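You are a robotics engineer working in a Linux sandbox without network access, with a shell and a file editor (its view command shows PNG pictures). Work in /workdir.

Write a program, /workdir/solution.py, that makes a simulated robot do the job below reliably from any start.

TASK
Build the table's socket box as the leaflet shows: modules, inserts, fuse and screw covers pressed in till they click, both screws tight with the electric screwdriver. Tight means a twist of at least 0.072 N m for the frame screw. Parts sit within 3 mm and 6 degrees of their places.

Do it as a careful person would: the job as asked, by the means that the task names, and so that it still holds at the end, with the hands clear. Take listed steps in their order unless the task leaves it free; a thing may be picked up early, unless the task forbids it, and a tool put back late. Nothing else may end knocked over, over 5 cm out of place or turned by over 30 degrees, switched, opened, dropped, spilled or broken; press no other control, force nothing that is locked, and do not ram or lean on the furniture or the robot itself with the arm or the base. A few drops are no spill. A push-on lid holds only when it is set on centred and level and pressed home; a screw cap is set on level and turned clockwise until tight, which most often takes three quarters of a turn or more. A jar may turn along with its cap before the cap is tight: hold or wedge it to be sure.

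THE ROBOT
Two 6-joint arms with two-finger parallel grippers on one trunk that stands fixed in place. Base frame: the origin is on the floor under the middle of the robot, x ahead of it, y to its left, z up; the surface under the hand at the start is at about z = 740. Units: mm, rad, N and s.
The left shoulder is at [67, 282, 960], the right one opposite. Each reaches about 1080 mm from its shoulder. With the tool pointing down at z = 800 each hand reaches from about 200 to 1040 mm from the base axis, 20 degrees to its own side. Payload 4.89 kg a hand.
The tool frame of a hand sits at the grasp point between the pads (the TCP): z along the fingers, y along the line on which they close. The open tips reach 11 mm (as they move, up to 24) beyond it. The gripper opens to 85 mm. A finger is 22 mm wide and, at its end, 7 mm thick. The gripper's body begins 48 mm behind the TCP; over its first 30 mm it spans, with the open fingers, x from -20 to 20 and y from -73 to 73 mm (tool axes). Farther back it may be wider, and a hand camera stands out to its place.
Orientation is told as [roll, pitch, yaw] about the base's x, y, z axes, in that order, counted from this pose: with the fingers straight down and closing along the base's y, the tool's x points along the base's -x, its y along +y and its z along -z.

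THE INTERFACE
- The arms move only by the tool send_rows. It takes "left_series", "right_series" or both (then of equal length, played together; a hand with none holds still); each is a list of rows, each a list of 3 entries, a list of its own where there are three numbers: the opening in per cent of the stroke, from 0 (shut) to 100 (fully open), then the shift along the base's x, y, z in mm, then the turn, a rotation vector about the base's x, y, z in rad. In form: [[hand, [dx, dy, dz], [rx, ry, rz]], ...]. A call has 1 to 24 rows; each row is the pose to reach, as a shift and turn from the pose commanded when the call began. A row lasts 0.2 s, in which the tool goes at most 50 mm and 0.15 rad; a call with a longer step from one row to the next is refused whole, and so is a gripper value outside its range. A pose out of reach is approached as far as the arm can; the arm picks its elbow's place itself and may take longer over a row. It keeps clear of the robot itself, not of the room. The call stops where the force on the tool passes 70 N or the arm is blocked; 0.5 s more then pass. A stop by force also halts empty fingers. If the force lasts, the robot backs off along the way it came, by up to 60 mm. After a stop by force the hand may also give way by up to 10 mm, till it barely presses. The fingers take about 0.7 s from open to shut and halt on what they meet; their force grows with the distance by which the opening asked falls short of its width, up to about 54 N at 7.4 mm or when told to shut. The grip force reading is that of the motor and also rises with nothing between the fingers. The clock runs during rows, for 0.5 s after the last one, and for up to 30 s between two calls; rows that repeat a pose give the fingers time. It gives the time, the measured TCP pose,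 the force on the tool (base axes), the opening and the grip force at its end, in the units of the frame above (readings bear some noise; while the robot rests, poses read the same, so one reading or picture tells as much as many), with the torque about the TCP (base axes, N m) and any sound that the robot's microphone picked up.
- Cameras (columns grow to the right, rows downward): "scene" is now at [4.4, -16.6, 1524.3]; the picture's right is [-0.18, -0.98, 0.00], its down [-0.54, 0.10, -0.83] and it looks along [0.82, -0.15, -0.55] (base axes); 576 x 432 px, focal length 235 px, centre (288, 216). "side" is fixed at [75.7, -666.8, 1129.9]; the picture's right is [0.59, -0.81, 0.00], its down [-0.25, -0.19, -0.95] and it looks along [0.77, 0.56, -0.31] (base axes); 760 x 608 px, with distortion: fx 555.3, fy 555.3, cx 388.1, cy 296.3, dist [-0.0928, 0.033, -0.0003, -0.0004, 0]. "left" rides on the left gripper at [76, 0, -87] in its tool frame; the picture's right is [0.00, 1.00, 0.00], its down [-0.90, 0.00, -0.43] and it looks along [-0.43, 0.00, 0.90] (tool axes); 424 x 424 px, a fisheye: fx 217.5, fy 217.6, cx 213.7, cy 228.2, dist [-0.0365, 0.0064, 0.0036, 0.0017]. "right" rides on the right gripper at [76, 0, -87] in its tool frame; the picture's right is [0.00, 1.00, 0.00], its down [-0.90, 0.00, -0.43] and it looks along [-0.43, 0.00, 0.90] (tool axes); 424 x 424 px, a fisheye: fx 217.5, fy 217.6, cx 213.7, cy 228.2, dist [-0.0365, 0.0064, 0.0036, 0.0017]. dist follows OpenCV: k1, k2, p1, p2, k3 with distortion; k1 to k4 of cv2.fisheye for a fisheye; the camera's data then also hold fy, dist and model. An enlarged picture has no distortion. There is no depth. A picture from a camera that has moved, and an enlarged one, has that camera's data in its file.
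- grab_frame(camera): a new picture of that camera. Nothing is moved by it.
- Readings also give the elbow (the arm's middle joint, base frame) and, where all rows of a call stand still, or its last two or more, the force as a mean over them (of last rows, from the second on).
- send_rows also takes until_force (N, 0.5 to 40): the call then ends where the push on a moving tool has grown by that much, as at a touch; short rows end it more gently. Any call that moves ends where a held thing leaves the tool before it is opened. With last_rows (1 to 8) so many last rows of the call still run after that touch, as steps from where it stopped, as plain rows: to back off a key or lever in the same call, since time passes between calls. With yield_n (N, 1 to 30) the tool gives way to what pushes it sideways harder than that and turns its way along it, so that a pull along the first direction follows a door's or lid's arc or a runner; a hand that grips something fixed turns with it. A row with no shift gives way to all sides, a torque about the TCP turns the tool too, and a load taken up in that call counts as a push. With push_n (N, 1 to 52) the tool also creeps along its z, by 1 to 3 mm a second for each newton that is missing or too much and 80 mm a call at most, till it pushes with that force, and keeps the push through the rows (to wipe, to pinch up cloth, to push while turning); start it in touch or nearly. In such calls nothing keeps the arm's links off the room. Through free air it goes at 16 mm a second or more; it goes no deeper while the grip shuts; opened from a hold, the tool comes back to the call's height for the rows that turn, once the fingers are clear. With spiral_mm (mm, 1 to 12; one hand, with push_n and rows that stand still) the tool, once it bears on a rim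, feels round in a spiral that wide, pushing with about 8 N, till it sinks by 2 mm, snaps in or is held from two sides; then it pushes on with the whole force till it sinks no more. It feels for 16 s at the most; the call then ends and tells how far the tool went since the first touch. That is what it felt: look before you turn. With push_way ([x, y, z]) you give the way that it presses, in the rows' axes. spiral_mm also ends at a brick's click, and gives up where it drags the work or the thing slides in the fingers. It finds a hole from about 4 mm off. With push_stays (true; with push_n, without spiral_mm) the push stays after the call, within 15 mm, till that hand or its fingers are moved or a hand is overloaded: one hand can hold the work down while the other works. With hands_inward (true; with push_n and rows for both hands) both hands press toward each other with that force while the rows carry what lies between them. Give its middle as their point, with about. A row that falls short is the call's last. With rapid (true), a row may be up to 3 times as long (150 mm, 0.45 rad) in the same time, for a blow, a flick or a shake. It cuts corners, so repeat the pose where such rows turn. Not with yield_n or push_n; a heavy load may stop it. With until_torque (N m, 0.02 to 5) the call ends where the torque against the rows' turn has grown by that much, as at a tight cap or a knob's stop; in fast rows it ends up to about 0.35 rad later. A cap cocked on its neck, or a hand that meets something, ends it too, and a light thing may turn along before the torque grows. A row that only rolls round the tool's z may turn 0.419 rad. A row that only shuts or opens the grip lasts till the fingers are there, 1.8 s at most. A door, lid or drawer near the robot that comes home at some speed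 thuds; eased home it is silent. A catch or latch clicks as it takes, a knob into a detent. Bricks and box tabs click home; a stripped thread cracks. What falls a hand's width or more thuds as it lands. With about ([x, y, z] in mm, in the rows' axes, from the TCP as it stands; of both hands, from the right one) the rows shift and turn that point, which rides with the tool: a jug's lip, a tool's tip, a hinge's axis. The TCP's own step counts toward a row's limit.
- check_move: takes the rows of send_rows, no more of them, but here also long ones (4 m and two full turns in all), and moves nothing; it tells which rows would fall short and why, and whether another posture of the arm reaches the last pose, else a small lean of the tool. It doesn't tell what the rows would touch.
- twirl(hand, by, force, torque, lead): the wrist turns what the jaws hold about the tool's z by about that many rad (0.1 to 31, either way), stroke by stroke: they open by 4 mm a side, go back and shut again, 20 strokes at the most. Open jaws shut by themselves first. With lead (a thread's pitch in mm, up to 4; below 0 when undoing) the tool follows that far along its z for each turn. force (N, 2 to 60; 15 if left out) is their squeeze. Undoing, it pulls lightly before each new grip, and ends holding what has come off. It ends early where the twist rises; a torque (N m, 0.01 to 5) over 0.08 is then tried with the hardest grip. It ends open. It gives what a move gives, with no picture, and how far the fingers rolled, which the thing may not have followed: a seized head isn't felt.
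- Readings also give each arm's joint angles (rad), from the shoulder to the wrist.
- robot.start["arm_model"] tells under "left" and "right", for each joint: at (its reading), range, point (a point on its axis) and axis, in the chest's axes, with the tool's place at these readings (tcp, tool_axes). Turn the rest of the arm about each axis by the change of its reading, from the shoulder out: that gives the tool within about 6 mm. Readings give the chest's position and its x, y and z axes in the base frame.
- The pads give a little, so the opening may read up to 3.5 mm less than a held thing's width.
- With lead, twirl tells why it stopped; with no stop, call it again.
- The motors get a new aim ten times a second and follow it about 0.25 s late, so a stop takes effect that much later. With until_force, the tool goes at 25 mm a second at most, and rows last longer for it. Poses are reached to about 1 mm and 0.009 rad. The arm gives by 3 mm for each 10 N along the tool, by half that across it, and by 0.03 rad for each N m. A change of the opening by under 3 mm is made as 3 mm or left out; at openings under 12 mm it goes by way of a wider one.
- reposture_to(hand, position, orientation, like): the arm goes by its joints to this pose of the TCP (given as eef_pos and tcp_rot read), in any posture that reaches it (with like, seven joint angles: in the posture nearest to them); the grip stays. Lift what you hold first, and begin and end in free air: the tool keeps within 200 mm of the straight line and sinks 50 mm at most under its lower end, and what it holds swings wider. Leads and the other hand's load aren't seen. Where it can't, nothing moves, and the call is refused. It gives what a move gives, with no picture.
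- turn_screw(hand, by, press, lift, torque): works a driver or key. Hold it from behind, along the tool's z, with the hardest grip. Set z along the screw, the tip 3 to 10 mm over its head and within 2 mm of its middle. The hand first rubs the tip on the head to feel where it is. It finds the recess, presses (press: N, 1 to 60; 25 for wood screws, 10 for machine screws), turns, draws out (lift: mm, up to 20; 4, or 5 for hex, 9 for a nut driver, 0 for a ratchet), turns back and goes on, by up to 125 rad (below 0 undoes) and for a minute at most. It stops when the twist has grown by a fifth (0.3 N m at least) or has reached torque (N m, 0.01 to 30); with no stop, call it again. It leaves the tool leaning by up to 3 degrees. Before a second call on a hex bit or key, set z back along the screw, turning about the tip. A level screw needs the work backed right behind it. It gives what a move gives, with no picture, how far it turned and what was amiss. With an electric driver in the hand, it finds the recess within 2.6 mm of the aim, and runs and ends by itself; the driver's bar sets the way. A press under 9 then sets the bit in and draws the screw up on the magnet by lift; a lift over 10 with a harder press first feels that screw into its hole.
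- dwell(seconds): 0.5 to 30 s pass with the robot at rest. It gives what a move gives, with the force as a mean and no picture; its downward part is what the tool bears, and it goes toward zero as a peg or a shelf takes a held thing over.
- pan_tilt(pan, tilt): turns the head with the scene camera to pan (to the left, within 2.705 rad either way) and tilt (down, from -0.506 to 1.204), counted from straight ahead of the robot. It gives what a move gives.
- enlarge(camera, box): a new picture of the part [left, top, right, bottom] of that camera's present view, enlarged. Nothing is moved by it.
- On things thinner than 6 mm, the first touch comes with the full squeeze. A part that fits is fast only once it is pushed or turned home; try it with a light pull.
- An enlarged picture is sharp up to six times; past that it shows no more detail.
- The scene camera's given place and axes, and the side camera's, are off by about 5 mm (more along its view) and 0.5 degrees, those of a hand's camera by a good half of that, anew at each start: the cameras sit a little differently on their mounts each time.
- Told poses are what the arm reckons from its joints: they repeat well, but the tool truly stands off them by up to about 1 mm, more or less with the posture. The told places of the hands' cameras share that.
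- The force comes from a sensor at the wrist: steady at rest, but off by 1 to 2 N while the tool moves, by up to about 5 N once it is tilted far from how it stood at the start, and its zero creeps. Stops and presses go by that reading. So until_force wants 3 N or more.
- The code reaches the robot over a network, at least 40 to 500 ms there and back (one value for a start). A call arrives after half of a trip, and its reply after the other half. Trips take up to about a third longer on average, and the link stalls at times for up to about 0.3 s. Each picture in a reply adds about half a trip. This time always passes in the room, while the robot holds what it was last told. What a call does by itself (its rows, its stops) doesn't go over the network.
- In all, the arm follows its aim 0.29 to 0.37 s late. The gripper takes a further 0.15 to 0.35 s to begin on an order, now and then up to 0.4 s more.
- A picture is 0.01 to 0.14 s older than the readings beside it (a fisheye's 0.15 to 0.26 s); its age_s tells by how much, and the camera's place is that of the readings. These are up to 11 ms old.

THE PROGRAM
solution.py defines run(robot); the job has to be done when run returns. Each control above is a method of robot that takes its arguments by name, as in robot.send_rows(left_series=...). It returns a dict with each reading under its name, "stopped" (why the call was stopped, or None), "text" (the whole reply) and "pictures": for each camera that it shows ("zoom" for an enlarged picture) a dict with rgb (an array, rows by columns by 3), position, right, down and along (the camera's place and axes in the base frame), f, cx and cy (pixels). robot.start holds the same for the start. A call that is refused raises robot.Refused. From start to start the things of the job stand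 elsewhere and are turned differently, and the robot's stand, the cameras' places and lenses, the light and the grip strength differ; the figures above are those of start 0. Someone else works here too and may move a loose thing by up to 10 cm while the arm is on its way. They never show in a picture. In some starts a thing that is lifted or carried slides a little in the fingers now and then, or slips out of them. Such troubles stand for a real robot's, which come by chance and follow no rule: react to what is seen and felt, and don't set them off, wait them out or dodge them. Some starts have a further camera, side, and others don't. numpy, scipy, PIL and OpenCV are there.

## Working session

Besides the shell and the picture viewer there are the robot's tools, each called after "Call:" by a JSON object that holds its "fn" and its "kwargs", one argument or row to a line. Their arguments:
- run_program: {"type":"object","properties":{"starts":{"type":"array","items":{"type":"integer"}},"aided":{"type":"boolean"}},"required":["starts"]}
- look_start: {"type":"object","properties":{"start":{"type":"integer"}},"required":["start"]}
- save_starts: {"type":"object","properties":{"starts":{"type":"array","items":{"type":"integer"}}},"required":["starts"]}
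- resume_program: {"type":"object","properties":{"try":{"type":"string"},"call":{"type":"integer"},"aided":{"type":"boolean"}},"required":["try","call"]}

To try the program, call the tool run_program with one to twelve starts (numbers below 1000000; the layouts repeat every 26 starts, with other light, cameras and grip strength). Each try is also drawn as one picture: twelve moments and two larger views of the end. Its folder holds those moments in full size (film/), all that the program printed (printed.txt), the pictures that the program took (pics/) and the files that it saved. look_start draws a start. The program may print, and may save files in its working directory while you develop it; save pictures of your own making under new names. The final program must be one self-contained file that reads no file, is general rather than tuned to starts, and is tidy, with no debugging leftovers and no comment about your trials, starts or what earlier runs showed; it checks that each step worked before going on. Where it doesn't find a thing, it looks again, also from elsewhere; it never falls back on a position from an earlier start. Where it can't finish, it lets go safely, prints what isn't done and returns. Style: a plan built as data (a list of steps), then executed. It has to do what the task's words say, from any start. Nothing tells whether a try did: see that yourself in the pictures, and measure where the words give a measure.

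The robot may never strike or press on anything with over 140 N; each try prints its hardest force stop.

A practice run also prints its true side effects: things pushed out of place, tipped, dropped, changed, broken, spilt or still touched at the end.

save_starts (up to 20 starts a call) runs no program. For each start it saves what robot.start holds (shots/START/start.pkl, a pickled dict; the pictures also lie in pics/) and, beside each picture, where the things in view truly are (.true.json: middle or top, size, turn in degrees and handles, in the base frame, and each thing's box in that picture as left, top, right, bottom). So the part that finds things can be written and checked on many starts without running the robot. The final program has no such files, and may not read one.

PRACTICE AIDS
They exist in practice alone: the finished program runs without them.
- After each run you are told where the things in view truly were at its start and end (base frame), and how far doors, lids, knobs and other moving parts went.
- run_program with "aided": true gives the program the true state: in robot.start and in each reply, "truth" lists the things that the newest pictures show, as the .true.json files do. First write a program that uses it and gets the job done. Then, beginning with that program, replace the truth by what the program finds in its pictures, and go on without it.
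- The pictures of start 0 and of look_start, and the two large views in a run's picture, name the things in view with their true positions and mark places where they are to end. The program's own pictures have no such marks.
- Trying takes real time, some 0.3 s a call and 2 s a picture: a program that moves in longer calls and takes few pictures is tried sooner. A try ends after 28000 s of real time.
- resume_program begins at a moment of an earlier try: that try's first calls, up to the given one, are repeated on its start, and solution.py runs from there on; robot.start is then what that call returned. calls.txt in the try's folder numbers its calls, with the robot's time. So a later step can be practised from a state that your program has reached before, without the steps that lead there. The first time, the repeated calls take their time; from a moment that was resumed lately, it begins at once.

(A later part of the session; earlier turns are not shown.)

Call:
{"fn": "run_program", "kwargs": {
  "starts": [0,1,2,3,4,5,7,8,9,10,11,12],
  "aided": true
}}

```text
start 0: the program ran to its end; ended at 410 s after 221 calls; force stops 0; side effects: none; picture: runs/047_start0/film.png
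truly, at the start (base frame, mm): socket box housing middle [987.0, -77.0, 760.0], turned -95.0 degrees; power inlet middle [835.0, -59.0, 753.0], turned -32.0 degrees; cable grommet middle [756.0, -573.0, 753.0], turned 95.0 degrees; trim frame middle [739.0, -15.0, 745.0], turned 94.0 degrees; switch module middle [884.0, 390.0, 763.0], turned 163.0 degrees; mains module middle [977.0, 240.0, 762.0], turned -78.0 degrees; mains module middle [743.0, 226.0, 762.0], turned 15.0 degrees; charger module middle [861.0, 144.0, 762.0], turned -120.0 degrees; grey jack carrier middle [883.0, 301.0, 762.0], turned 140.0 degrees; beige jack carrier middle [831.0, 57.0, 762.0], turned -72.0 degrees; blue network insert middle [721.0, -269.0, 747.0], turned 81.0 degrees; yellow network insert middle [763.0, -361.0, 747.0], turned 108.0 degrees; purple video insert middle [852.0, -436.0, 747.0], turned -57.0 degrees; green audio insert middle [732.0, -472.0, 747.0], turned -11.0 degrees; fuse carrier middle [738.0, -308.0, 746.0], turned -164.0 degrees; frame screw middle [933.0, -551.0, 743.0], turned 106.0 degrees
truly, at the end (base frame, mm): socket box housing middle [987.0, -77.0, 760.0], turned -95.0 degrees; power inlet middle [1003.0, 96.0, 767.0], turned 85.0 degrees; cable grommet middle [971.0, -250.0, 767.0], turned -96.0 degrees; trim frame middle [739.0, -15.0, 745.0], turned 94.0 degrees; switch module middle [998.0, 45.0, 792.0], turned -95.0 degrees; mains module middle [977.0, 240.0, 762.0], turned -78.0 degrees; mains module middle [743.0, 226.0, 762.0], turned 15.0 degrees; charger module middle [861.0, 144.0, 762.0], turned -120.0 degrees; grey jack carrier middle [883.0, 301.0, 762.0], turned 140.0 degrees; beige jack carrier middle [831.0, 57.0, 762.0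], turned -72.0 degrees; blue network insert middle [721.0, -269.0, 747.0], turned 81.0 degrees; yellow network insert middle [763.0, -361.0, 747.0], turned 108.0 degrees; purple video insert middle [852.0, -436.0, 747.0], turned -57.0 degrees; green audio insert middle [732.0, -472.0, 747.0], turned -11.0 degrees; fuse carrier middle [738.0, -308.0, 746.0], turned -164.0 degrees; frame screw middle [933.0, -551.0, 743.0], turned 106.0 degrees
fit in the switch: no finger gets to the switch
fit in the switch: no finger gets to the switch
fit in the switch: no finger gets to the switch
fit in the switch: no finger gets to the switch
FAILED at 3 fit in the switch

start 1: the program ran to its end; ended at 836 s after 437 calls; force stops 0; side effects: none; picture: runs/047_start1/film.png
truly, at the start (base frame, mm): socket box housing middle [838.0, 114.0, 760.0], turned -73.0 degrees; power inlet middle [759.0, -202.0, 753.0], turned 50.0 degrees; cable grommet middle [769.0, -131.0, 753.0], turned 24.0 degrees; trim frame middle [709.0, 85.0, 745.0], turned -90.0 degrees; switch module middle [763.0, 510.0, 763.0], turned 108.0 degrees; mains module middle [659.0, 315.0, 762.0], turned 109.0 degrees; mains module middle [671.0, 445.0, 762.0], turned -25.0 degrees; charger module middle [996.0, 367.0, 762.0], turned -53.0 degrees; grey jack carrier middle [862.0, 379.0, 762.0], turned -30.0 degrees; beige jack carrier middle [767.0, 409.0, 762.0], turned 137.0 degrees; blue network insert middle [973.0, 6.0, 747.0], turned 124.0 degrees; yellow network insert middle [749.0, -269.0, 747.0], turned -126.0 degrees; purple video insert middle [723.0, -143.0, 747.0], turned -74.0 degrees; green audio insert middle [647.0, 62.0, 747.0], turned 107.0 degrees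; fuse carrier middle [806.0, -379.0, 746.0], turned 56.0 degrees; frame screw middle [849.0, -93.0, 744.0], turned -140.0 degrees
truly, at the end (base frame, mm): socket box housing middle [839.0, 114.0, 760.0], turned -73.0 degrees; power inlet middle [789.0, 280.0, 767.0], turned 107.0 degrees; cable grommet middle [888.0, -53.0, 767.0], turned -74.0 degrees; trim frame middle [709.0, 85.0, 745.0], turned -90.0 degrees; switch module middle [804.0, 232.0, 771.0], turned -74.0 degrees; mains module middle [832.0, 138.0, 770.0], turned 106.0 degrees; mains module middle [818.0, 185.0, 770.0], turned -73.0 degrees; charger module middle [846.0, 91.0, 770.0], turned -74.0 degrees; grey jack carrier middle [862.0, 379.0, 762.0], turned -30.0 degrees; beige jack carrier middle [767.0, 409.0, 762.0], turned 137.0 degrees; blue network insert middle [899.0, 416.0, 753.0], turned -57.0 degrees; yellow network insert middle [749.0, -269.0, 747.0], turned -126.0 degrees; purple video insert middle [723.0, -143.0, 747.0], turned -74.0 degrees; green audio insert middle [647.0, 62.0, 747.0], turned 107.0 degrees; fuse carrier middle [806.0, -379.0, 746.0], turned 56.0 degrees; frame screw middle [849.0, -93.0, 744.0], turned -140.0 degrees
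fit carrier the grey carrier: the fingers missed the blue insert
fit carrier the grey carrier: the left arm did not get through (stopped in row 1 (left hand): the held thing left the tool; the commanded pose is now the measured one)
fit carrier the grey carrier: the fingers missed the blue insert
fit carrier the grey carrier: the fingers missed the blue insert
FAILED at 7 fit carrier the grey carrier

start 2: the program ran to its end; ended at 2157 s after 1123 calls; force stops 0; side effects: none; picture: runs/047_start2/film.png
truly, at the start (base frame, mm): socket box housing middle [809.0, -59.0, 760.0], turned -87.0 degrees; power inlet middle [946.0, -172.0, 753.0], turned 34.0 degrees; cable grommet middle [816.0, -545.0, 753.0], turned 95.0 degrees; trim frame middle [710.0, -100.0, 745.0], turned -90.0 degrees; switch module middle [726.0, 185.0, 763.0], turned -118.0 degrees; mains module middle [962.0, 56.0, 762.0], turned -17.0 degrees; mains module middle [793.0, 338.0, 762.0], turned 81.0 degrees; charger module middle [1004.0, 316.0, 762.0], turned -125.0 degrees; grey jack carrier middle [800.0, 234.0, 762.0], turned 92.0 degrees; beige jack carrier middle [952.0, -23.0, 762.0], turned -5.0 degrees; blue network insert middle [658.0, -595.0, 747.0], turned -86.0 degrees; yellow network insert middle [652.0, -146.0, 747.0], turned 46.0 degrees; purple video insert middle [653.0, -259.0, 747.0], turned 77.0 degrees; green audio insert middle [707.0, -419.0, 747.0], turned 54.0 degrees; fuse carrier middle [805.0, -494.0, 746.0], turned -163.0 degrees; frame screw middle [645.0, -45.0, 744.0], turned 137.0 degrees
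truly, at the end (base frame, mm): socket box housing middle [808.0, -59.0, 760.0], turned -87.0 degrees; power inlet middle [798.0, 114.0, 767.0], turned 94.0 degrees; cable grommet middle [819.0, -232.0, 767.0], turned -86.0 degrees; trim frame middle [808.0, -60.0, 785.0], turned -87.0 degrees; switch module middle [801.0, 63.0, 771.0], turned -86.0 degrees; mains module middle [804.0, 14.0, 770.0], turned -87.0 degrees; mains module middle [807.0, -35.0, 770.0], turned -87.0 degrees; charger module middle [810.0, -84.0, 770.0], turned 94.0 degrees; grey jack carrier middle [813.0, -133.0, 770.0], turned -87.0 degrees; beige jack carrier middle [816.0, -182.0, 770.0], turned -87.0 degrees; blue network insert middle [812.0, -122.0, 782.0], turned 95.0 degrees; yellow network insert middle [813.0, -143.0, 782.0], turned -85.0 degrees; purple video insert middle [815.0, -171.0, 782.0], turned -88.0 degrees; green audio insert middle [816.0, -192.0, 782.0], turned -87.0 degrees; fuse carrier middle [802.0, 52.0, 784.0], turned -179.0 degrees; frame screw middle [818.0, -214.0, 785.0], turned 128.0 degrees
fit carrier the grey carrier: the grey carrier is not where it was
fit carrier the grey carrier: the blue insert does not go into the grey carrier
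fit carrier the grey carrier: the pockets of the grey carrier can't be told apart
fit in the frame: the right arm did not get through (None)
ALL DONE

start 3: the program ran to its end; ended at 1662 s after 797 calls; force stops 1, the hardest at 70 N; side effects: none; picture: runs/047_start3/film.png
truly, at the start (base frame, mm): socket box housing middle [865.0, 67.0, 760.0], turned 86.0 degrees; power inlet middle [690.0, -316.0, 753.0], turned 99.0 degrees; cable grommet middle [985.0, 26.0, 753.0], turned 126.0 degrees; trim frame middle [715.0, 81.0, 745.0], turned -88.0 degrees; switch module middle [811.0, 404.0, 763.0], turned -111.0 degrees; mains module middle [670.0, 369.0, 762.0], turned 57.0 degrees; mains module middle [774.0, 576.0, 762.0], turned 11.0 degrees; charger module middle [826.0, 322.0, 762.0], turned 136.0 degrees; grey jack carrier middle [953.0, 323.0, 762.0], turned 33.0 degrees; beige jack carrier middle [1043.0, 446.0, 762.0], turned -47.0 degrees; blue network insert middle [929.0, -354.0, 747.0], turned 39.0 degrees; yellow network insert middle [933.0, -297.0, 747.0], turned 155.0 degrees; purple video insert middle [732.0, -137.0, 747.0], turned 151.0 degrees; green audio insert middle [787.0, -41.0, 747.0], turned 177.0 degrees; fuse carrier middle [652.0, -88.0, 746.0], turned -141.0 degrees; frame screw middle [957.0, -16.0, 744.0], turned -31.0 degrees
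truly, at the end (base frame, mm): socket box housing middle [865.0, 67.0, 760.0], turned 86.0 degrees; power inlet middle [851.0, -106.0, 767.0], turned -95.0 degrees; cable grommet middle [878.0, 240.0, 767.0], turned 85.0 degrees; trim frame middle [715.0, 81.0, 745.0], turned -88.0 degrees; switch module middle [855.0, -55.0, 771.0], turned 86.0 degrees; mains module middle [859.0, -6.0, 770.0], turned 85.0 degrees; mains module middle [863.0, 43.0, 770.0], turned -94.0 degrees; charger module middle [867.0, 91.0, 770.0], turned 85.0 degrees; grey jack carrier middle [871.0, 140.0, 770.0], turned 86.0 degrees; beige jack carrier middle [860.0, 421.0, 762.0], turned -59.0 degrees; blue network insert middle [894.0, 296.0, 753.0], turned -99.0 degrees; yellow network insert middle [933.0, -297.0, 747.0], turned 155.0 degrees; purple video insert middle [814.0, 344.0, 753.0], turned -89.0 degrees; green audio insert middle [787.0, -41.0, 747.0], turned 177.0 degrees; fuse carrier middle [652.0, -88.0, 746.0], turned -141.0 degrees; frame screw middle [957.0, -16.0, 744.0], turned -31.0 degrees
fit carrier the grey carrier: the fingers missed the blue insert
fit carrier the beige carrier: the purple insert does not go into the beige carrier
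fit carrier the beige carrier: the left arm did not get through (stopped in row 6 (left hand): the held thing left the tool; the commanded pose is now the measured one)
fit carrier the beige carrier: the purple insert does not go into the beige carrier
fit carrier the beige carrier: the purple insert does not go into the beige carrier
FAILED at 8 fit carrier the beige carrier

start 4: the program ran to its end; ended at 1104 s after 518 calls; force stops 0; side effects: none; picture: runs/047_start4/film.png
truly, at the start (base frame, mm): socket box housing middle [831.0, -35.0, 760.0], turned -89.0 degrees; power inlet middle [713.0, -422.0, 753.0], turned 106.0 degrees; cable grommet middle [1006.0, -28.0, 753.0], turned -12.0 degrees; trim frame middle [702.0, 71.0, 745.0], turned -82.0 degrees; switch module middle [950.0, 147.0, 763.0], turned -178.0 degrees; mains module middle [775.0, 350.0, 762.0], turned 153.0 degrees; mains module middle [906.0, 387.0, 762.0], turned -160.0 degrees; charger module middle [986.0, 373.0, 762.0], turned -88.0 degrees; grey jack carrier middle [857.0, 206.0, 762.0], turned 28.0 degrees; beige jack carrier middle [969.0, 241.0, 762.0], turned -8.0 degrees; blue network insert middle [734.0, -493.0, 747.0], turned 10.0 degrees; yellow network insert middle [664.0, -450.0, 747.0], turned 174.0 degrees; purple video insert middle [888.0, -422.0, 747.0], turned 175.0 degrees; green audio insert middle [767.0, -425.0, 747.0], turned -169.0 degrees; fuse carrier middle [652.0, -293.0, 746.0], turned 151.0 degrees; frame screw middle [897.0, -124.0, 744.0], turned 178.0 degrees
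truly, at the end (base frame, mm): 
fit in the inlet: the right arm did not get through (stopped in row 6 (right hand): the held thing left the tool; the commanded pose is now the measured one)
fit in the inlet: the inlet is not where it was
fit carrier the grey carrier: the fingers missed the blue insert
fit carrier the grey carrier: the fingers missed the blue insert
fit carrier the grey carrier: the fingers missed the blue insert
fit carrier the grey carrier: the fingers missed the blue insert
FAILED at 7 fit carrier the grey carrier

start 5: the program ran to its end; ended at 756 s after 402 calls; force stops 0; side effects: none; picture: runs/047_start5/film.png
truly, at the start (base frame, mm): socket box housing middle [811.0, -48.0, 760.0], turned -96.0 degrees; power inlet middle [736.0, -331.0, 753.0], turned 111.0 degrees; cable grommet middle [926.0, -140.0, 753.0], turned -71.0 degrees; trim frame middle [701.0, -32.0, 745.0], turned -88.0 degrees; switch module middle [910.0, 160.0, 763.0], turned 161.0 degrees; mains module middle [932.0, 29.0, 762.0], turned 122.0 degrees; mains module middle [808.0, 285.0, 762.0], turned -163.0 degrees; charger module middle [749.0, 421.0, 762.0], turned 76.0 degrees; grey jack carrier middle [707.0, 285.0, 762.0], turned 101.0 degrees; beige jack carrier middle [982.0, 314.0, 762.0], turned -47.0 degrees; blue network insert middle [888.0, -188.0, 747.0], turned 123.0 degrees; yellow network insert middle [707.0, -276.0, 747.0], turned -119.0 degrees; purple video insert middle [659.0, -292.0, 747.0], turned 28.0 degrees; green audio insert middle [774.0, -560.0, 747.0], turned 161.0 degrees; fuse carrier middle [757.0, -512.0, 746.0], turned -59.0 degrees; frame screw middle [691.0, -440.0, 744.0], turned 167.0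 degrees
truly, at the end (base frame, mm): socket box housing middle [811.0, -48.0, 760.0], turned -96.0 degrees; power inlet middle [830.0, 124.0, 767.0], turned 84.0 degrees; cable grommet middle [793.0, -221.0, 767.0], turned -96.0 degrees; trim frame middle [701.0, -32.0, 745.0], turned -88.0 degrees; switch module middle [825.0, 74.0, 771.0], turned -96.0 degrees; mains module middle [814.0, -24.0, 770.0], turned 83.0 degrees; mains module middle [819.0, 25.0, 770.0], turned 84.0 degrees; charger module middle [809.0, -72.0, 770.0], turned -96.0 degrees; grey jack carrier middle [707.0, 285.0, 762.0], turned 101.0 degrees; beige jack carrier middle [982.0, 314.0, 762.0], turned -47.0 degrees; blue network insert middle [673.0, 175.0, 753.0], turned -90.0 degrees; yellow network insert middle [707.0, -276.0, 747.0], turned -119.0 degrees; purple video insert middle [659.0, -292.0, 747.0], turned 28.0 degrees; green audio insert middle [774.0, -560.0, 747.0], turned 161.0 degrees; fuse carrier middle [757.0, -512.0, 746.0], turned -59.0 degrees; frame screw middle [691.0, -440.0, 744.0], turned 167.0 degrees
fit carrier the grey carrier: the fingers missed the blue insert
fit carrier the grey carrier: the fingers missed the blue insert
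fit carrier the grey carrier: the fingers missed the blue insert
fit carrier the grey carrier: the fingers missed the blue insert
FAILED at 7 fit carrier the grey carrier

start 7: the program ran to its end; ended at 1446 s after 605 calls; force stops 0; side effects: none; picture: runs/047_start7/film.png
truly, at the start (base frame, mm): socket box housing middle [797.0, -79.0, 760.0], turned -88.0 degrees; power inlet middle [697.0, -376.0, 753.0], turned 156.0 degrees; cable grommet middle [914.0, -336.0, 753.0], turned -57.0 degrees; trim frame middle [684.0, -103.0, 745.0], turned 95.0 degrees; switch module middle [905.0, 184.0, 763.0], turned 35.0 degrees; mains module middle [800.0, 305.0, 762.0], turned 14.0 degrees; mains module middle [923.0, 326.0, 762.0], turned 16.0 degrees; charger module middle [935.0, 97.0, 762.0], turned -63.0 degrees; grey jack carrier middle [725.0, 309.0, 762.0], turned -108.0 degrees; beige jack carrier middle [698.0, 152.0, 762.0], turned -161.0 degrees; blue network insert middle [861.0, -565.0, 747.0], turned 145.0 degrees; yellow network insert middle [877.0, -414.0, 747.0], turned 51.0 degrees; purple video insert middle [718.0, -522.0, 747.0], turned 17.0 degrees; green audio insert middle [918.0, -202.0, 747.0], turned 69.0 degrees; fuse carrier middle [769.0, -463.0, 746.0], turned 77.0 degrees; frame screw middle [896.0, -139.0, 744.0], turned -15.0 degrees
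truly, at the end (base frame, mm): socket box housing middle [797.0, -79.0, 760.0], turned -88.0 degrees; power inlet middle [790.0, 94.0, 767.0], turned 92.0 degrees; cable grommet middle [803.0, -253.0, 767.0], turned -89.0 degrees; trim frame middle [684.0, -103.0, 745.0], turned 95.0 degrees; switch module middle [792.0, 43.0, 771.0], turned -88.0 degrees; mains module middle [794.0, -6.0, 770.0], turned -88.0 degrees; mains module middle [796.0, -55.0, 770.0], turned -88.0 degrees; charger module middle [798.0, -104.0, 770.0], turned -88.0 degrees; grey jack carrier middle [799.0, -153.0, 770.0], turned -88.0 degrees; beige jack carrier middle [697.0, 155.0, 762.0], turned -161.0 degrees; blue network insert middle [686.0, 232.0, 753.0], turned -168.0 degrees; yellow network insert middle [877.0, -414.0, 747.0], turned 51.0 degrees; purple video insert middle [734.0, 104.0, 753.0], turned 79.0 degrees; green audio insert middle [918.0, -202.0, 747.0], turned 69.0 degrees; fuse carrier middle [769.0, -463.0, 746.0], turned 77.0 degrees; frame screw middle [896.0, -139.0, 744.0], turned -15.0 degrees
fit carrier the beige carrier: the fingers missed the purple insert
fit carrier the beige carrier: the purple insert does not go into the beige carrier
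fit carrier the beige carrier: the fingers missed the purple insert
fit carrier the beige carrier: the purple insert does not go into the beige carrier
FAILED at 8 fit carrier the beige carrier

start 8: the program ran to its end; ended at 1032 s after 509 calls; force stops 0; side effects: none; picture: runs/047_start8/film.png
truly, at the start (base frame, mm): socket box housing middle [782.0, 17.0, 760.0], turned 78.0 degrees; power inlet middle [735.0, -316.0, 753.0], turned 14.0 degrees; cable grommet middle [910.0, -397.0, 753.0], turned -100.0 degrees; trim frame middle [655.0, 40.0, 745.0], turned -85.0 degrees; switch module middle [852.0, 258.0, 763.0], turned -145.0 degrees; mains module middle [693.0, 500.0, 762.0], turned 21.0 degrees; mains module middle [870.0, 498.0, 762.0], turned 80.0 degrees; charger module middle [799.0, 396.0, 762.0], turned 11.0 degrees; grey jack carrier middle [925.0, 311.0, 762.0], turned -89.0 degrees; beige jack carrier middle [748.0, 273.0, 762.0], turned -45.0 degrees; blue network insert middle [886.0, -103.0, 747.0], turned -162.0 degrees; yellow network insert middle [760.0, -422.0, 747.0], turned 97.0 degrees; purple video insert middle [674.0, -425.0, 747.0], turned -173.0 degrees; green audio insert middle [769.0, -265.0, 747.0], turned 12.0 degrees; fuse carrier middle [977.0, -184.0, 746.0], turned -165.0 degrees; screw cover middle [758.0, -218.0, 745.0], turned -6.0 degrees
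truly, at the end (base frame, mm): socket box housing middle [782.0, 17.0, 760.0], turned 78.0 degrees; power inlet middle [746.0, -153.0, 767.0], turned -102.0 degrees; trim frame middle [655.0, 40.0, 745.0], turned -85.0 degrees; switch module middle [757.0, -103.0, 771.0], turned 78.0 degrees; mains module middle [767.0, -55.0, 770.0], turned -102.0 degrees; mains module middle [777.0, -7.0, 770.0], turned -102.0 degrees; charger module middle [788.0, 41.0, 770.0], turned -102.0 degrees; grey jack carrier middle [924.0, 311.0, 762.0], turned -85.0 degrees; beige jack carrier middle [748.0, 273.0, 762.0], turned -45.0 degrees; blue network insert middle [931.0, 188.0, 748.0], turned -105.0 degrees; yellow network insert middle [760.0, -422.0, 747.0], turned 97.0 degrees; purple video insert middle [674.0, -425.0, 747.0], turned -173.0 degrees; green audio insert middle [769.0, -265.0, 747.0], turned 12.0 degrees; fuse carrier middle [977.0, -184.0, 746.0], turned -165.0 degrees; screw cover middle [758.0, -218.0, 745.0], turned -6.0 degrees; frame screw middle [959.0, 60.0, 744.0], turned 138.0 degrees
fit carrier the grey carrier: the blue insert can't be brought to its place
fit carrier the grey carrier: the fingers missed the blue insert
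fit carrier the grey carrier: the fingers missed the blue insert
fit carrier the grey carrier: the blue insert did not come down on the table
FAILED at 7 fit carrier the grey carrier

start 9: the program ran to its end; ended at 1028 s after 500 calls; force stops 0; side effects: none; picture: runs/047_start9/film.png
truly, at the start (base frame, mm): socket box housing middle [830.0, 100.0, 760.0], turned -90.0 degrees; power inlet middle [900.0, -25.0, 753.0], turned 106.0 degrees; cable grommet middle [683.0, -248.0, 753.0], turned -3.0 degrees; trim frame middle [710.0, 100.0, 745.0], turned -90.0 degrees; switch module middle [766.0, 374.0, 763.0], turned 75.0 degrees; mains module middle [945.0, 163.0, 762.0], turned 178.0 degrees; mains module middle [1033.0, 467.0, 762.0], turned 101.0 degrees; charger module middle [931.0, 34.0, 762.0], turned 171.0 degrees; grey jack carrier middle [672.0, 426.0, 762.0], turned 96.0 degrees; beige jack carrier middle [665.0, 342.0, 762.0], turned -14.0 degrees; blue network insert middle [691.0, -322.0, 747.0], turned -101.0 degrees; yellow network insert middle [754.0, -224.0, 747.0], turned -178.0 degrees; purple video insert middle [680.0, -127.0, 747.0], turned 170.0 degrees; green audio insert middle [875.0, -320.0, 747.0], turned 24.0 degrees; fuse carrier middle [643.0, -174.0, 746.0], turned -149.0 degrees; frame screw middle [624.0, -226.0, 743.0], turned 157.0 degrees
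truly, at the end (base frame, mm): socket box housing middle [830.0, 100.0, 760.0], turned -90.0 degrees; power inlet middle [830.0, 274.0, 767.0], turned 90.0 degrees; cable grommet middle [830.0, -74.0, 767.0], turned -90.0 degrees; trim frame middle [710.0, 100.0, 745.0], turned -90.0 degrees; switch module middle [830.0, 222.0, 771.0], turned -90.0 degrees; mains module middle [830.0, 173.0, 770.0], turned 90.0 degrees; mains module middle [830.0, 124.0, 770.0], turned 90.0 degrees; charger module middle [830.0, 75.0, 770.0], turned 90.0 degrees; grey jack carrier middle [709.0, 441.0, 762.0], turned 63.0 degrees; beige jack carrier middle [665.0, 342.0, 762.0], turned -14.0 degrees; blue network insert middle [765.0, 344.0, 753.0], turned 66.0 degrees; yellow network insert middle [754.0, -224.0, 747.0], turned -178.0 degrees; purple video insert middle [680.0, -127.0, 747.0], turned 170.0 degrees; green audio insert middle [875.0, -320.0, 747.0], turned 24.0 degrees; fuse carrier middle [643.0, -174.0, 746.0], turned -149.0 degrees; frame screw middle [624.0, -226.0, 743.0], turned 157.0 degrees
fit in the charger: the left arm did not get through (stopped in row 4 (left hand): the held thing left the tool; the commanded pose is now the measured one)
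fit carrier the grey carrier: the blue insert is not where it was
fit carrier the grey carrier: the blue insert does not go into the grey carrier
fit carrier the grey carrier: the left arm did not get through (stopped in row 5 (left hand): the held thing left the tool; the commanded pose is now the measured one)
fit carrier the grey carrier: no hand gets at the blue insert
FAILED at 7 fit carrier the grey carrier

start 10: the program ran to its end; ended at 2475 s after 1201 calls; force stops 0; side effects: none; picture: runs/047_start10/film.png
truly, at the start (base frame, mm): socket box housing middle [868.0, -61.0, 760.0], turned -107.0 degrees; power inlet middle [677.0, -366.0, 753.0], turned 74.0 degrees; cable grommet middle [765.0, -387.0, 753.0], turned -14.0 degrees; trim frame middle [710.0, -50.0, 745.0], turned -90.0 degrees; switch module middle [676.0, 417.0, 763.0], turned 154.0 degrees; mains module middle [797.0, 247.0, 762.0], turned 100.0 degrees; mains module middle [840.0, 403.0, 762.0], turned -117.0 degrees; charger module middle [876.0, 285.0, 762.0], turned 56.0 degrees; grey jack carrier middle [678.0, 284.0, 762.0], turned 29.0 degrees; beige jack carrier middle [823.0, 168.0, 762.0], turned -112.0 degrees; blue network insert middle [756.0, -457.0, 747.0], turned 135.0 degrees; yellow network insert middle [764.0, -91.0, 747.0], turned 80.0 degrees; purple video insert middle [688.0, -295.0, 747.0], turned -53.0 degrees; green audio insert middle [681.0, -463.0, 747.0], turned 9.0 degrees; fuse carrier middle [862.0, -438.0, 746.0], turned 128.0 degrees; frame screw middle [722.0, -353.0, 744.0], turned 41.0 degrees
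truly, at the end (base frame, mm): socket box housing middle [867.0, -61.0, 760.0], turned -107.0 degrees; power inlet middle [918.0, 105.0, 767.0], turned 74.0 degrees; cable grommet middle [818.0, -227.0, 767.0], turned -107.0 degrees; trim frame middle [867.0, -61.0, 785.0], turned -107.0 degrees; switch module middle [903.0, 56.0, 771.0], turned -107.0 degrees; mains module middle [889.0, 9.0, 770.0], turned 73.0 degrees; mains module middle [875.0, -38.0, 770.0], turned -106.0 degrees; charger module middle [860.0, -84.0, 770.0], turned 74.0 degrees; grey jack carrier middle [846.0, -131.0, 770.0], turned -107.0 degrees; beige jack carrier middle [832.0, -178.0, 770.0], turned -107.0 degrees; blue network insert middle [849.0, -121.0, 782.0], turned 73.0 degrees; yellow network insert middle [843.0, -141.0, 782.0], turned -105.0 degrees; purple video insert middle [835.0, -168.0, 782.0], turned 73.0 degrees; green audio insert middle [829.0, -188.0, 782.0], turned -107.0 degrees; fuse carrier middle [899.0, 46.0, 784.0], turned 160.0 degrees; frame screw middle [823.0, -210.0, 785.0], turned 14.0 degrees
fit in the charger: the charger is not where it was
fit carrier the beige carrier: the purple insert does not go into the beige carrier
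fit in the purple insert: the purple insert is not where it was
fit in the frame: the frame does not go home
tighten the screw 2: the right arm finds no free way
ALL DONE

start 11: the program ran to its end; ended at 1168 s after 593 calls; force stops 0; side effects: none; picture: runs/047_start11/film.png
truly, at the start (base frame, mm): socket box housing middle [831.0, 51.0, 760.0], turned -92.0 degrees; power inlet middle [995.0, -2.0, 753.0], turned -53.0 degrees; cable grommet middle [662.0, -221.0, 753.0], turned 67.0 degrees; trim frame middle [675.0, 171.0, 745.0], turned 89.0 degrees; switch module middle [965.0, 292.0, 763.0], turned 137.0 degrees; mains module middle [834.0, 276.0, 762.0], turned 95.0 degrees; mains module middle [998.0, 188.0, 762.0], turned 70.0 degrees; charger module middle [927.0, 488.0, 762.0], turned -50.0 degrees; grey jack carrier middle [739.0, 447.0, 762.0], turned -51.0 degrees; beige jack carrier middle [851.0, 367.0, 762.0], turned -85.0 degrees; blue network insert middle [822.0, -369.0, 747.0], turned 34.0 degrees; yellow network insert middle [922.0, -121.0, 747.0], turned -80.0 degrees; purple video insert middle [772.0, -269.0, 747.0], turned 21.0 degrees; green audio insert middle [722.0, -71.0, 747.0], turned -39.0 degrees; fuse carrier middle [744.0, -329.0, 746.0], turned -92.0 degrees; frame screw middle [627.0, -117.0, 744.0], turned -164.0 degrees
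truly, at the end (base frame, mm): socket box housing middle [831.0, 51.0, 760.0], turned -92.0 degrees; power inlet middle [838.0, 224.0, 767.0], turned 88.0 degrees; cable grommet middle [825.0, -122.0, 767.0], turned -92.0 degrees; trim frame middle [675.0, 171.0, 745.0], turned 89.0 degrees; switch module middle [836.0, 173.0, 772.0], turned -92.0 degrees; mains module middle [832.0, 76.0, 770.0], turned 88.0 degrees; mains module middle [834.0, 125.0, 770.0], turned 88.0 degrees; charger module middle [830.0, 27.0, 770.0], turned -92.0 degrees; grey jack carrier middle [829.0, -22.0, 770.0], turned -92.0 degrees; beige jack carrier middle [843.0, 366.0, 762.0], turned -85.0 degrees; blue network insert middle [670.0, 408.0, 753.0], turned 99.0 degrees; yellow network insert middle [922.0, -121.0, 747.0], turned -80.0 degrees; purple video insert middle [893.0, 424.0, 753.0], turned 95.0 degrees; green audio insert middle [722.0, -71.0, 747.0], turned -39.0 degrees; fuse carrier middle [744.0, -329.0, 746.0], turned -92.0 degrees; frame screw middle [627.0, -117.0, 744.0], turned -164.0 degrees
fit carrier the beige carrier: the purple insert does not go into the beige carrier
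fit carrier the beige carrier: the purple insert does not go into the beige carrier
fit carrier the beige carrier: the purple insert does not go into the beige carrier
fit carrier the beige carrier: the purple insert does not go into the beige carrier
FAILED at 8 fit carrier the beige carrier

start 12: the program ran to its end; ended at 1157 s after 491 calls; force stops 0; side effects: none; picture: runs/047_start12/film.png
truly, at the start (base frame, mm): socket box housing middle [838.0, 79.0, 760.0], turned -88.0 degrees; power inlet middle [647.0, -462.0, 753.0], turned -84.0 degrees; cable grommet middle [997.0, -358.0, 753.0], turned -169.0 degrees; trim frame middle [696.0, 136.0, 745.0], turned -92.0 degrees; switch module middle [742.0, 421.0, 763.0], turned -146.0 degrees; mains module middle [819.0, 404.0, 762.0], turned -94.0 degrees; mains module middle [952.0, 439.0, 762.0], turned 69.0 degrees; charger module middle [938.0, 98.0, 762.0], turned -132.0 degrees; grey jack carrier middle [651.0, 433.0, 762.0], turned 149.0 degrees; beige jack carrier middle [898.0, 322.0, 762.0], turned 93.0 degrees; blue network insert middle [899.0, -320.0, 747.0], turned -1.0 degrees; yellow network insert middle [735.0, -219.0, 747.0], turned -68.0 degrees; purple video insert middle [753.0, -142.0, 747.0], turned 173.0 degrees; green audio insert middle [734.0, -347.0, 747.0], turned -5.0 degrees; fuse carrier middle [664.0, -327.0, 746.0], turned -91.0 degrees; frame screw middle [775.0, 19.0, 744.0], turned -126.0 degrees
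truly, at the end (base frame, mm): socket box housing middle [838.0, 79.0, 760.0], turned -88.0 degrees; power inlet middle [831.0, 253.0, 767.0], turned 92.0 degrees; cable grommet middle [845.0, -94.0, 767.0], turned -87.0 degrees; trim frame middle [696.0, 136.0, 745.0], turned -92.0 degrees; switch module middle [833.0, 201.0, 771.0], turned -88.0 degrees; mains module middle [837.0, 103.0, 770.0], turned 92.0 degrees; mains module middle [835.0, 152.0, 770.0], turned -88.0 degrees; charger module middle [839.0, 54.0, 770.0], turned 92.0 degrees; grey jack carrier middle [650.0, 433.0, 762.0], turned 149.0 degrees; beige jack carrier middle [898.0, 322.0, 762.0], turned 93.0 degrees; blue network insert middle [719.0, 376.0, 753.0], turned -170.0 degrees; yellow network insert middle [735.0, -219.0, 747.0], turned -68.0 degrees; purple video insert middle [753.0, -142.0, 747.0], turned 173.0 degrees; green audio insert middle [734.0, -347.0, 747.0], turned -5.0 degrees; fuse carrier middle [664.0, -327.0, 746.0], turned -91.0 degrees; frame screw middle [775.0, 19.0, 744.0], turned -126.0 degrees
fit in the charger: the left arm finds no free way
fit carrier the grey carrier: the left arm did not get through (stopped in row 6 (left hand): the held thing left the tool; the commanded pose is now the measured one)
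fit carrier the grey carrier: the blue insert does not go into the grey carrier
fit carrier the grey carrier: the left arm did not get through (stopped in row 9 (left hand): the held thing left the tool; the commanded pose is now the measured one)
fit carrier the grey carrier: the fingers missed the blue insert
FAILED at 7 fit carrier the grey carrier
```

```bash
cd /workdir && for s in 1 4 5 7; do echo == $s; grep -v '^      ' runs/047_start$s/trace.txt | grep -A3 -B4 'top touch' | grep -E 'insert: |top touch|take:' | tail -12; done; for s in 0 1 2 3 4 5 7 8 9 10 11 12; do echo == $s $(grep -E 'pocket' runs/047_start$s/trace.txt | awk '{printf "%s(%s) ", $2, $3}'); done
```

```text
== 1
blue insert: l w15 1>0 c0.2
  top touch 0.31
  take: touched None floor 22.3 force [0. 0. 1.]
  take: width 14.3 force [0. 0. 1.] seat [ 1.1 -0.1 -0. ]
blue insert: l w15 -1>0 c0.2
  top touch -0.18
  take: touched None floor 22.7 force [0. 0. 1.]
  take: width 0.0 force [2. 0. 8.] seat [0.7 0.5 5. ]
blue insert: l w15 1>0 c0.2
  top touch 0.04
  take: touched None floor 22.5 force [0. 0. 1.]
  take: width 0.0 force [ 1. -0.  8.] seat [1.6 1.1 4.9]
== 4
blue insert: l w17 1>0 c0.2
  top touch -0.56
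  take: touched None floor 23.3 force [1. 0. 0.]
  take: width 0.0 force [-1. -2. 10.] seat [1.3 1.7 5.3]
blue insert: l w17 1>0 c0.2
  top touch -0.34
  take: touched None floor 23.2 force [1. 0. 0.]
  take: width 0.0 force [-0. -1. 10.] seat [1.3 0.8 5.7]
blue insert: l w17 -1>1 c0.2
  top touch -0.33
  take: touched None floor 23.3 force [2. 0. 1.]
  take: width 0.0 force [-0. -1. 11.] seat [1.9 1.  5.5]
== 5
blue insert: l w15 -1>-1 c0.2
  top touch 0.55
  take: touched None floor 22.3 force [-0.  1.  1.]
  take: width 0.0 force [-1. -1. 11.] seat [0.8 0.8 4.8]
blue insert: l w15 -1>0 c0.2
  top touch 0.74
  take: touched None floor 22.1 force [-1.  1.  2.]
  take: width 0.0 force [-2. -1. 10.] seat [1.6 1.  4.7]
blue insert: l w15 -1>-1 c0.2
  top touch 0.54
  take: touched None floor 22.3 force [-0.  1.  1.]
  take: width 0.0 force [-1.  1. 10.] seat [1.1 0.2 5. ]
== 7
purple insert: r w17 1>1 c0.2
  top touch -0.14
  take: touched None floor 23.0 force [-1. -1.  1.]
  take: width 0.0 force [-2. -1. 13.] seat [1.  0.3 5.5]
purple insert: r w17 -1>0 c0.2
  top touch -0.29
  take: touched None floor 23.1 force [-1.  0.  0.]
  take: width 0.0 force [-2.  0. 12.] seat [0.7 0.5 5.7]
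purple insert: l w15 0>0 c0.2
  top touch 0.60
  take: touched None floor 22.4 force [1. 0. 0.]
  take: width 14.8 force [1. 0. 1.] seat [ 0.4 -0.5 -0.5]
== 0
== 1
== 2 809.70(0.83) 810.00(0.73) 808.40(-0.68) 810.00(0.70) 808.60(-0.76) 809.90(0.73)
== 3 808.20(0.05) 809.20(0.95)
== 4
== 5
== 7 809.40(0.82) 808.20(-0.53) 808.40(-0.25)
== 8 807.90(0.65) 808.00(-0.24)
== 9 810.10(1.17) 808.70(-0.29)
== 10 810.40(1.57) 809.20(0.87) 809.50(0.97) 808.60(0.05)
== 11 808.10(-0.31) 809.60(1.43) 808.10(-0.29) 808.10(0.14)
== 12 810.20(1.88)
```

```bash
cd /workdir && grep -B14 -A3 'take: width 0.0' runs/047_start5/trace.txt | tail -19 | cut -c1-220; echo; grep -B14 -A3 'take: width 14.3' runs/047_start1/trace.txt | tail -18| cut -c1-220
```

```text
--
      l n1 d[0. 0. 0.] at [733.3 147.6 826.6] err [0.15 0.2  0.01] [ 1. -1.  1.] F[-0.  1.  2.] w23.6   
      l n5 d[-56.9  32.2   3.4] at [675.9 179.9 829.7] err [-0.38  0.27 -0.3 ] [ 2.  5. -1.] F[-0.  0.  0.] w23.6   
      l n3 d[ -4.1   2.3 -32.8] at [672.4 181.8 797.7] err [ 0.29 -0.19  0.59] [ 2.  2. -1.] F[-0.  1.  1.] w23.6 {'until_force': 9}  
  #46 confirm blue insert 0.81 [ 0.7 -0.6 -1.2]
      l n2 d[ 0.8 -0.1 -1.2] at [673.  181.9 795.8] err [-0.01  0.02 -0.19] [-2. -4.  1.] F[-0.  1.  2.] w23.6   
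      l n1 d[0. 0. 0.] at [673.  181.9 795.8] err [-0.    0.01 -0.15] [-2. -3.  1.] F[0. 1. 1.] w0.0   
      l n15 d[  0.   0. -11.] at [673.  181.7 789.9] err [-0.   -0.19  4.97] [-1. -3.  1.] F[-1.  1.  1.] w0.0 {'until_force': 3.0} stopped in row 11 (left hand): the force on the tool changed by as much as was asked; th
      l n10 d[ 0.   0.2 -5. ] at [673.  181.7 789.9] err [-0.   -0.19  4.97] [-1. -3.  1.] F[-1.  1.  1.] w0.0 {'until_force': 3.0} stopped in row 5 (left hand): the force on the tool changed by as much as was asked; the
  top touch 0.54
      l n2 d[0.  0.2 6.6] at [673.  182.7 796.7] err [-0.01  0.82  0.18] [-1.  4.  1.] F[0. 0. 1.] w0.0   
      l n1 d[0. 0. 0.] at [673.  182.6 796.6] err [-0.    0.31 -0.01] [-1.  2.  0.] F[0. 0. 1.] w22.8   
      l n8 d[ 0.   0.  -9.1] at [673.2 182.5 786.8] err [ 0.2   0.11 -0.7 ] [-0.  1.  0.] F[-0.  1.  1.] w22.8 {'until_force': 4}  
  take: touched None floor 22.3 force [-0.  1.  1.]
      l n1 d[0. 0. 0.] at [674.2 181.8 792.4] err [ 1.15 -0.62  5.07] [-2. -2.  0.] F[-1.  1. 10.] w0.0   
  take: width 0.0 force [-1.  1. 10.] seat [1.1 0.2 5. ]
      l n1 d[0. 0. 0.] at [673.8 181.4 791.9] err [-0.4 -0.4 -0.5] [ 0. -0. -0.] F[-0.  1.  1.] w22.8   
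      r n2 d[0. 0. 0.] at [ 459.6 -449.9 1049.9] err [-0.32  0.1  -0.05] [1. 0. 2.] F[ 1. -0.  0.] w85.2   
      l n4 d[ 0.  0. 30.] at [672.7 182.4 817.3] err [-1.3   0.8  -4.85] [7. 5. 1.] F[0. 1. 0.] w22.8   

      l n1 d[0. 0. 0.] at [809.3   6.5 842.5] err [-0.48 -0.18  0.01] [ 0. -2.  4.] F[0. 1. 1.] w23.2   
      l n2 d[-24.1  25.   -8.3] at [785.2  31.7 834.4] err [-0.4   0.03  0.18] [-2. -3.  3.] F[0. 0. 1.] w23.2   
      l n4 d[-12.2  12.8 -37.2] at [773.1  44.5 797.1] err [-0.22  0.08  0.06] [ 1. -1.  0.] F[0. 1. 1.] w23.2 {'until_force': 9}  
  #37 confirm blue insert 0.71 [ 1.3 -0.7 -1.2]
      l n2 d[ 0.9 -1.  -1. ] at [774.7  43.4 795.9] err [ 0.53 -0.08 -0.12] [ 2.  1. -1.] F[0. 0. 1.] w23.2   
      l n1 d[0. 0. 0.] at [774.7  43.4 795.9] err [ 0.44 -0.07 -0.1 ] [ 2.  1. -1.] F[0. 0. 1.] w0.0   
      l n15 d[  0.   0. -11.] at [775.1  43.4 789.7] err [ 0.77 -0.06  4.72] [ 2.  1. -1.] F[0. 0. 2.] w0.0 {'until_force': 3.0} stopped in row 12 (left hand): the force on the tool changed by as much as was asked; the c
      l n9 d[-0.8  0.1 -4.7] at [773.9  43.3 789.7] err [-0.43 -0.16  4.72] [ 2.  1. -1.] F[0. 0. 2.] w0.0 {'until_force': 3.0} stopped in row 5 (left hand): the force on the tool changed by as much as was asked; the com
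  top touch 0.31
      l n2 d[0.3 0.2 6.6] at [775.5  43.5 796.1] err [ 1.33  0.02 -0.23] [-7.  2. -1.] F[0. 0. 1.] w0.0   
      l n1 d[0. 0. 0.] at [775.5  43.4 796.2] err [ 0.66 -0.09 -0.02] [-4.  1. -1.] F[0. 0. 0.] w22.7   
      l n8 d[ 0.   0.  -9.1] at [775.3  43.3 787.2] err [ 0.24 -0.16  0.1 ] [-2.  1. -0.] F[0. 0. 1.] w22.7 {'until_force': 4}  
  take: touched None floor 22.3 force [0. 0. 1.]
      l n1 d[0. 0. 0.] at [775.3  43.3 787.2] err [ 0.18 -0.12  0.08] [-2.  1. -0.] F[0. 0. 1.] w14.3   
  take: width 14.3 force [0. 0. 1.] seat [ 1.1 -0.1 -0. ]
      l n3 d[ 0.  0. 10.] at [775.4  43.3 796.8] err [ 0.25 -0.1  -0.34] [-1.  0. -0.] F[ 0.  0. -0.] w14.3   
      l n17 d[ 90.8 328.7  45. ] at [865.1 372.6 842.1] err [-0.94  0.49  0.02] [ 0. -3.  1.] F[-1.  0.  1.] w14.3   
      l n2 d[ 4.2  2.  -6.1] at [869.8 374.4 836.1] err [-0.25  0.21  0.1 ] [ 0. -3. -3.] F[0. 0. 1.] w14.3 {'until_force': 9}  
```

```bash
cd /workdir && ls runs | tr '\n' ' '; echo; ls *.md notes* dev/*.md 2>/dev/null; for f in runs/0[23]*/printed.txt runs/04[0-4]*/printed.txt; do if grep -q -i 'carrier' $f; then echo "== $f"; grep -i -A7 -E '^(grey|beige) carrier:' $f | grep -E 'carrier:|in:|press' | cut -c1-130 | head -6; fi; done 2>/dev/null | head -90
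```

```text
002_start1 003_start0 004_start0 005_start0 006_start2 007_start1 007_start10 007_start14 007_start17 007_start2 007_start3 007_start4 007_start8 008_start2 009_start2 010_start2 011_start2 012_start0 012_start1 012_start10 012_start14 012_start17 012_start2 012_start3 012_start4 012_start8 013_start0 013_start1 013_start10 013_start14 013_start15 013_start16 013_start17 013_start3 013_start6 013_start9 014_start1 014_start14 014_start6 015_start6 016_start6 017_start6 018_start6 019_start6 020_start6 021_start6 022_start6 023_start6 024_start6 025_start6 026_start6 027_start6 028_start6 029_start6 030_start6 031_start6 033_start6 034_start6 035_start6 036_start6 037_start6 038_start6 039_start6 040_start6 041_start6 042_start6 043_start6 044_start6 045_start0 045_start1 045_start2 045_start3 046_start10 046_start14 046_start15 046_start4 046_start8 046_start9 047_start0 047_start1 047_start10 047_start11 047_start12 047_start2 047_start3 047_start4 047_start5 047_start7 047_start8 047_start9 
== runs/022_start6/printed.txt
grey carrier: l w45 0>0 c0.1
  in: touched True sunk 3.5 of 29.0 force [ 1.  0. -1.] []
== runs/023_start6/printed.txt
grey carrier: l w45 0>0 c0.1
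  in: touched True sunk 12.8 of 29.4 force [1. 0. 0.] []
  press left lean 1: first 19.7, at 25 N 11.5 [-5.  1. 22.] []
  press left lean 1: first 19.7, at 52 N -0.4 [-1.  0.  2.] ['heard: snap']
beige carrier: l w45 0>-1 c0.1
  in: touched True sunk 12.6 of 33.6 force [1. 0. 0.] []
== runs/028_start6/printed.txt
```

```bash
cd /workdir && for r in 023 024 025 026 027 028 029 030 031 033 034 035 036 037 038 039 040 041 042 043 044; do echo "== $r"; grep -v -E '^\s+#|^ck|line up|take:|base ' runs/${r}_start6/printed.txt | grep -i -E 'carrier|insert|pocket|snap|flip|revers' | cut -c1-150 | head -14; done | head -150; ls dev/
```

```text
== 023
grey carrier: l w45 0>0 c0.1
  press left lean 1: first 19.7, at 52 N -0.4 [-1.  0.  2.] ['heard: snap']
beige carrier: l w45 0>-1 c0.1
  press left lean 1: first 19.0, at 52 N -0.8 [-12.   8.  49.] ['heard: snap']
  press left lean 0: first 12.9, at 25 N 0.1 [-3.  2. 15.] ['heard: snap']
blue insert: r w17 60>-30 c2.9 via [ 702. -216.] z1
blue insert: r w17 1>0 c0.2
  press right lean 0: first 4.2, at 25 N 2.4 [-7. -2. 24.] ['heard: snap']
yellow insert: r w17 -1>0 c4.2 via [638.   8.] z0
yellow insert: l w17 60>-30 c2.9 via [638.   8.] z1
yellow insert: l w17 1>0 c0.2
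  press left lean 1: first 4.1, at 25 N 2.6 [-6.  2. 23.] ['heard: snap']
purple insert: r w17 -30>60 c2.7 via [ 734. -328.] z1
TROUBLE the purple insert did not come down on the table
== 024
purple insert: r w17 60>-30 c2.5
== 025
purple insert: r w17 60>-30 c2.5
green insert: r w17 15>15 c4.5 via [638. -56.] z0
green insert: r w17 60>-30 c2.5
== 026
purple insert: r w17 60>-30 c2.5
  press right lean 0: first 0.6, at 30 N -0.9 [-6. -2. 29.] ['heard: snap']
== 027
== 028
carrier yaw 16.589011600252316
purple insert: r w17 -30>60 c2.9 via [ 686. -200.] z1
purple insert: l w17 1>0 c0.2
-1 False True z 808.2 above seat 0.02 [1. 1. 1.] ['heard: snap']
-1 False True z 808.2 above seat 0.02 [1.4 0.4 0.6] ['heard: snap']
1 False True z 809.4 above seat 0.86 [ 0.9  0.  -0.3] ['heard: snap']
1 False True z 809.4 above seat 0.86 [ 1.3  0.3 -0.7] ['heard: snap']
-1 False True z 808.2 above seat -0.45 [1.6 0.1 0.7] ['heard: snap']
-1 False True z 808.0 above seat -0.65 [1.6 0.3 0.4] ['heard: snap']
1 False True z 809.4 above seat 0.62 [0.8 0.2 0.3] ['heard: snap']
1 False True z 809.5 above seat 0.72 [1.  0.4 0.2] ['heard: snap']
== 029
== 030
== 031
== 033
== 034
== 035
== 036
== 037
== 038
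== 039
== 040
== 041
== 042
== 043
== 044
  press left lean 0: first 1.3, at 20 N -0.4 [-6.  2. 19.] heard: snap
  press right lean 0: first 1.7, at 30 N 0.2 [-6. -4. 30.] heard: snap
adj.py
base0.py
bench0.pkl
bench1.pkl
bench10.pkl
bench14.pkl
bench15.pkl
bench16.pkl
bench17.pkl
bench3.pkl
bench6.pkl
bench9.pkl
c1.py
c2.py
colours.pkl
d.py
e1.py
e10.py
e11.py
e12.py
e13.py
e14.py
e2.py
e3.py
e4.py
e5.py
e6.py
e7.py
e8.py
e9.py
ed.py
fing.pkl
found0.pkl
found1.pkl
found10.pkl
found14.pkl
found15.pkl
found16.pkl
found17.pkl
found3.pkl
found6.pkl
found9.pkl
geo.py
lay.py
lib.py
mk.sh
mont.py
r1.py
r2.py
res.sh
sim.py
survey0.pkl
survey1.pkl
survey10.pkl
survey14.pkl
survey15.pkl
survey16.pkl
survey17.pkl
survey3.pkl
survey6.pkl
survey9.pkl
t1.py
t10.py
t11.py
t12.py
t13.py
t14.py
t15.py
t16.py
t17.py
t18.py
t19.py
t2.py
t20.py
t21.py
t22.py
t23.py
t24.py
t25.py
t26.py
t27.py
t28.py
t29.py
t3.py
t30.py
t4.py
t5.py
t6.py
t7.py
t8.py
t9.py
x1.py
```

```bash
cd /workdir && for r in 024 025 026 027 028; do echo "== $r"; cut -c1-200 runs/${r}_start6/printed.txt | grep -v '^\s*#' | tail -22; done; ls -la --time-style=full-iso dev/e*.py | cut -c30-; ls -d --time-style=full-iso -l runs/02[4-9]* runs/03[01]* | cut -c30-
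```

```text
== 024
purple insert: r w17 60>-30 c2.5
TROUBLE the right arm did not get through (stopped in row 14 (right hand): the held thing left the tool; the commanded pose is now the measured one)
== 025
purple insert: r w17 60>-30 c2.5
  in: touched False sunk 11.0 of 11.2 force [-1. -0. -0.] []
  press right lean 0: first -0.4, at 52 N -1.1 [-14.  -4.  52.] []
green insert: r w17 15>15 c4.5 via [638. -56.] z0
green insert: r w17 60>-30 c2.5
  in: touched True sunk 7.9 of 8.9 force [-1. -1. -0.] []
  press right lean 0: first -0.1, at 52 N -0.7 [-12.  -2.  51.] []
frame: r w5 0>0 c2.5 via [702. 104.] z1
frame: r w56 0>0 c0.7
  in: touched True sunk 2.4 of 13.0 force [-0.  0. -3.] []
  push {}: sunk 12.8 moved [  0.3   0.  -10.4]  []
screw 1: l w9 51>-30 c2.4
  in: touched False sunk 6.2 of 5.9 force [ 2.  0. -2.] []
screw 2: r w9 -6>-6 c3.9 via [ 878. -120.] z0
fit in the screw 2: the screw 2 is not where it was
screw 2: r w9 9>9 c4.0 via [734.  -8.] z0
screw 2: l w9 -6>-6 c4.4 via [734.  -8.] z0
fit in the screw 2: there is no way to take the screw 2 to its place
== 026
purple insert: r w17 60>-30 c2.5
  in: touched True sunk 1.2 of 11.4 force [-1. -0. -1.] []
  push {}: sunk 13.1 moved [ -0.1  -0.2 -12. ]  []
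  press right lean 0: first 0.6, at 30 N -0.9 [-6. -2. 29.] ['heard: snap']
== 027
== 028
purple insert: r w17 -30>60 c2.9 via [ 686. -200.] z1
  take: touched True short -3.0 floor 2.6 force [-1. -0.  1.]
  take: width 16.8 force [-1. -0.  0.] seat [-0.5 -0.1 -0.6]
  set down True 0.9
purple insert: l w17 1>0 c0.2
  top touch 1.47
  take: touched False short -0.2 floor 21.1 force [1. 1. 0.]
  take: width 16.8 force [1. 1. 0.] seat [-0.3 -0.5 -0.2]
ck 242 nipped
  line up [-0.34  0.04 -0.03] 0.009
-1 False True z 808.2 above seat 0.02 [1. 1. 1.] ['heard: snap']
-1 False True z 808.2 above seat 0.02 [1.4 0.4 0.6] ['heard: snap']
  line up [0.   0.48 1.14] 0.005
1 False True z 809.4 above seat 0.86 [ 0.9  0.  -0.3] ['heard: snap']
1 False True z 809.4 above seat 0.86 [ 1.3  0.3 -0.7] ['heard: snap']
  line up [-0.56 -0.83 -0.15] 0.007
-1 False True z 808.2 above seat -0.45 [1.6 0.1 0.7] ['heard: snap']
-1 False True z 808.0 above seat -0.65 [1.6 0.3 0.4] ['heard: snap']
  line up [-0.2  -0.35 -0.32] 0.006
1 False True z 809.4 above seat 0.62 [0.8 0.2 0.3] ['heard: snap']
1 False True z 809.5 above seat 0.72 [1.  0.4 0.2] ['heard: snap']
ck 282 end
 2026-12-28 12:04:58.655640337 +0000 dev/e1.py
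 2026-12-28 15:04:10.095277371 +0000 dev/e10.py
 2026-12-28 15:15:32.123669950 +0000 dev/e11.py
 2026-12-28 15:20:11.167512766 +0000 dev/e12.py
 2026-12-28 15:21:42.442607676 +0000 dev/e13.py
 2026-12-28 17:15:14.988238507 +0000 dev/e14.py
 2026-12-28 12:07:24.591257400 +0000 dev/e2.py
 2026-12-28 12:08:36.871260042 +0000 dev/e3.py
 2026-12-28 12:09:55.291262908 +0000 dev/e4.py
 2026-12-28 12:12:37.719268845 +0000 dev/e5.py
 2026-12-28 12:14:27.191356949 +0000 dev/e6.py
 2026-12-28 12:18:56.442753531 +0000 dev/e7.py
 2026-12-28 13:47:13.923476305 +0000 dev/e8.py
 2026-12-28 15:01:27.371639075 +0000 dev/e9.py
 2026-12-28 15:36:40.086189172 +0000 dev/ed.py
 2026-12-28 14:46:50.119607012 +0000 runs/024_start6
 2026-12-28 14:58:28.511632538 +0000 runs/025_start6
 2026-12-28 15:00:39.251637317 +0000 runs/026_start6
 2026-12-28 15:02:19.823640992 +0000 runs/027_start6
 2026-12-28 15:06:40.427650517 +0000 runs/028_start6
 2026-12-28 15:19:08.587677862 +0000 runs/029_start6
 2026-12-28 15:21:10.235682308 +0000 runs/030_start6
 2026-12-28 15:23:25.159687239 +0000 runs/031_start6
```

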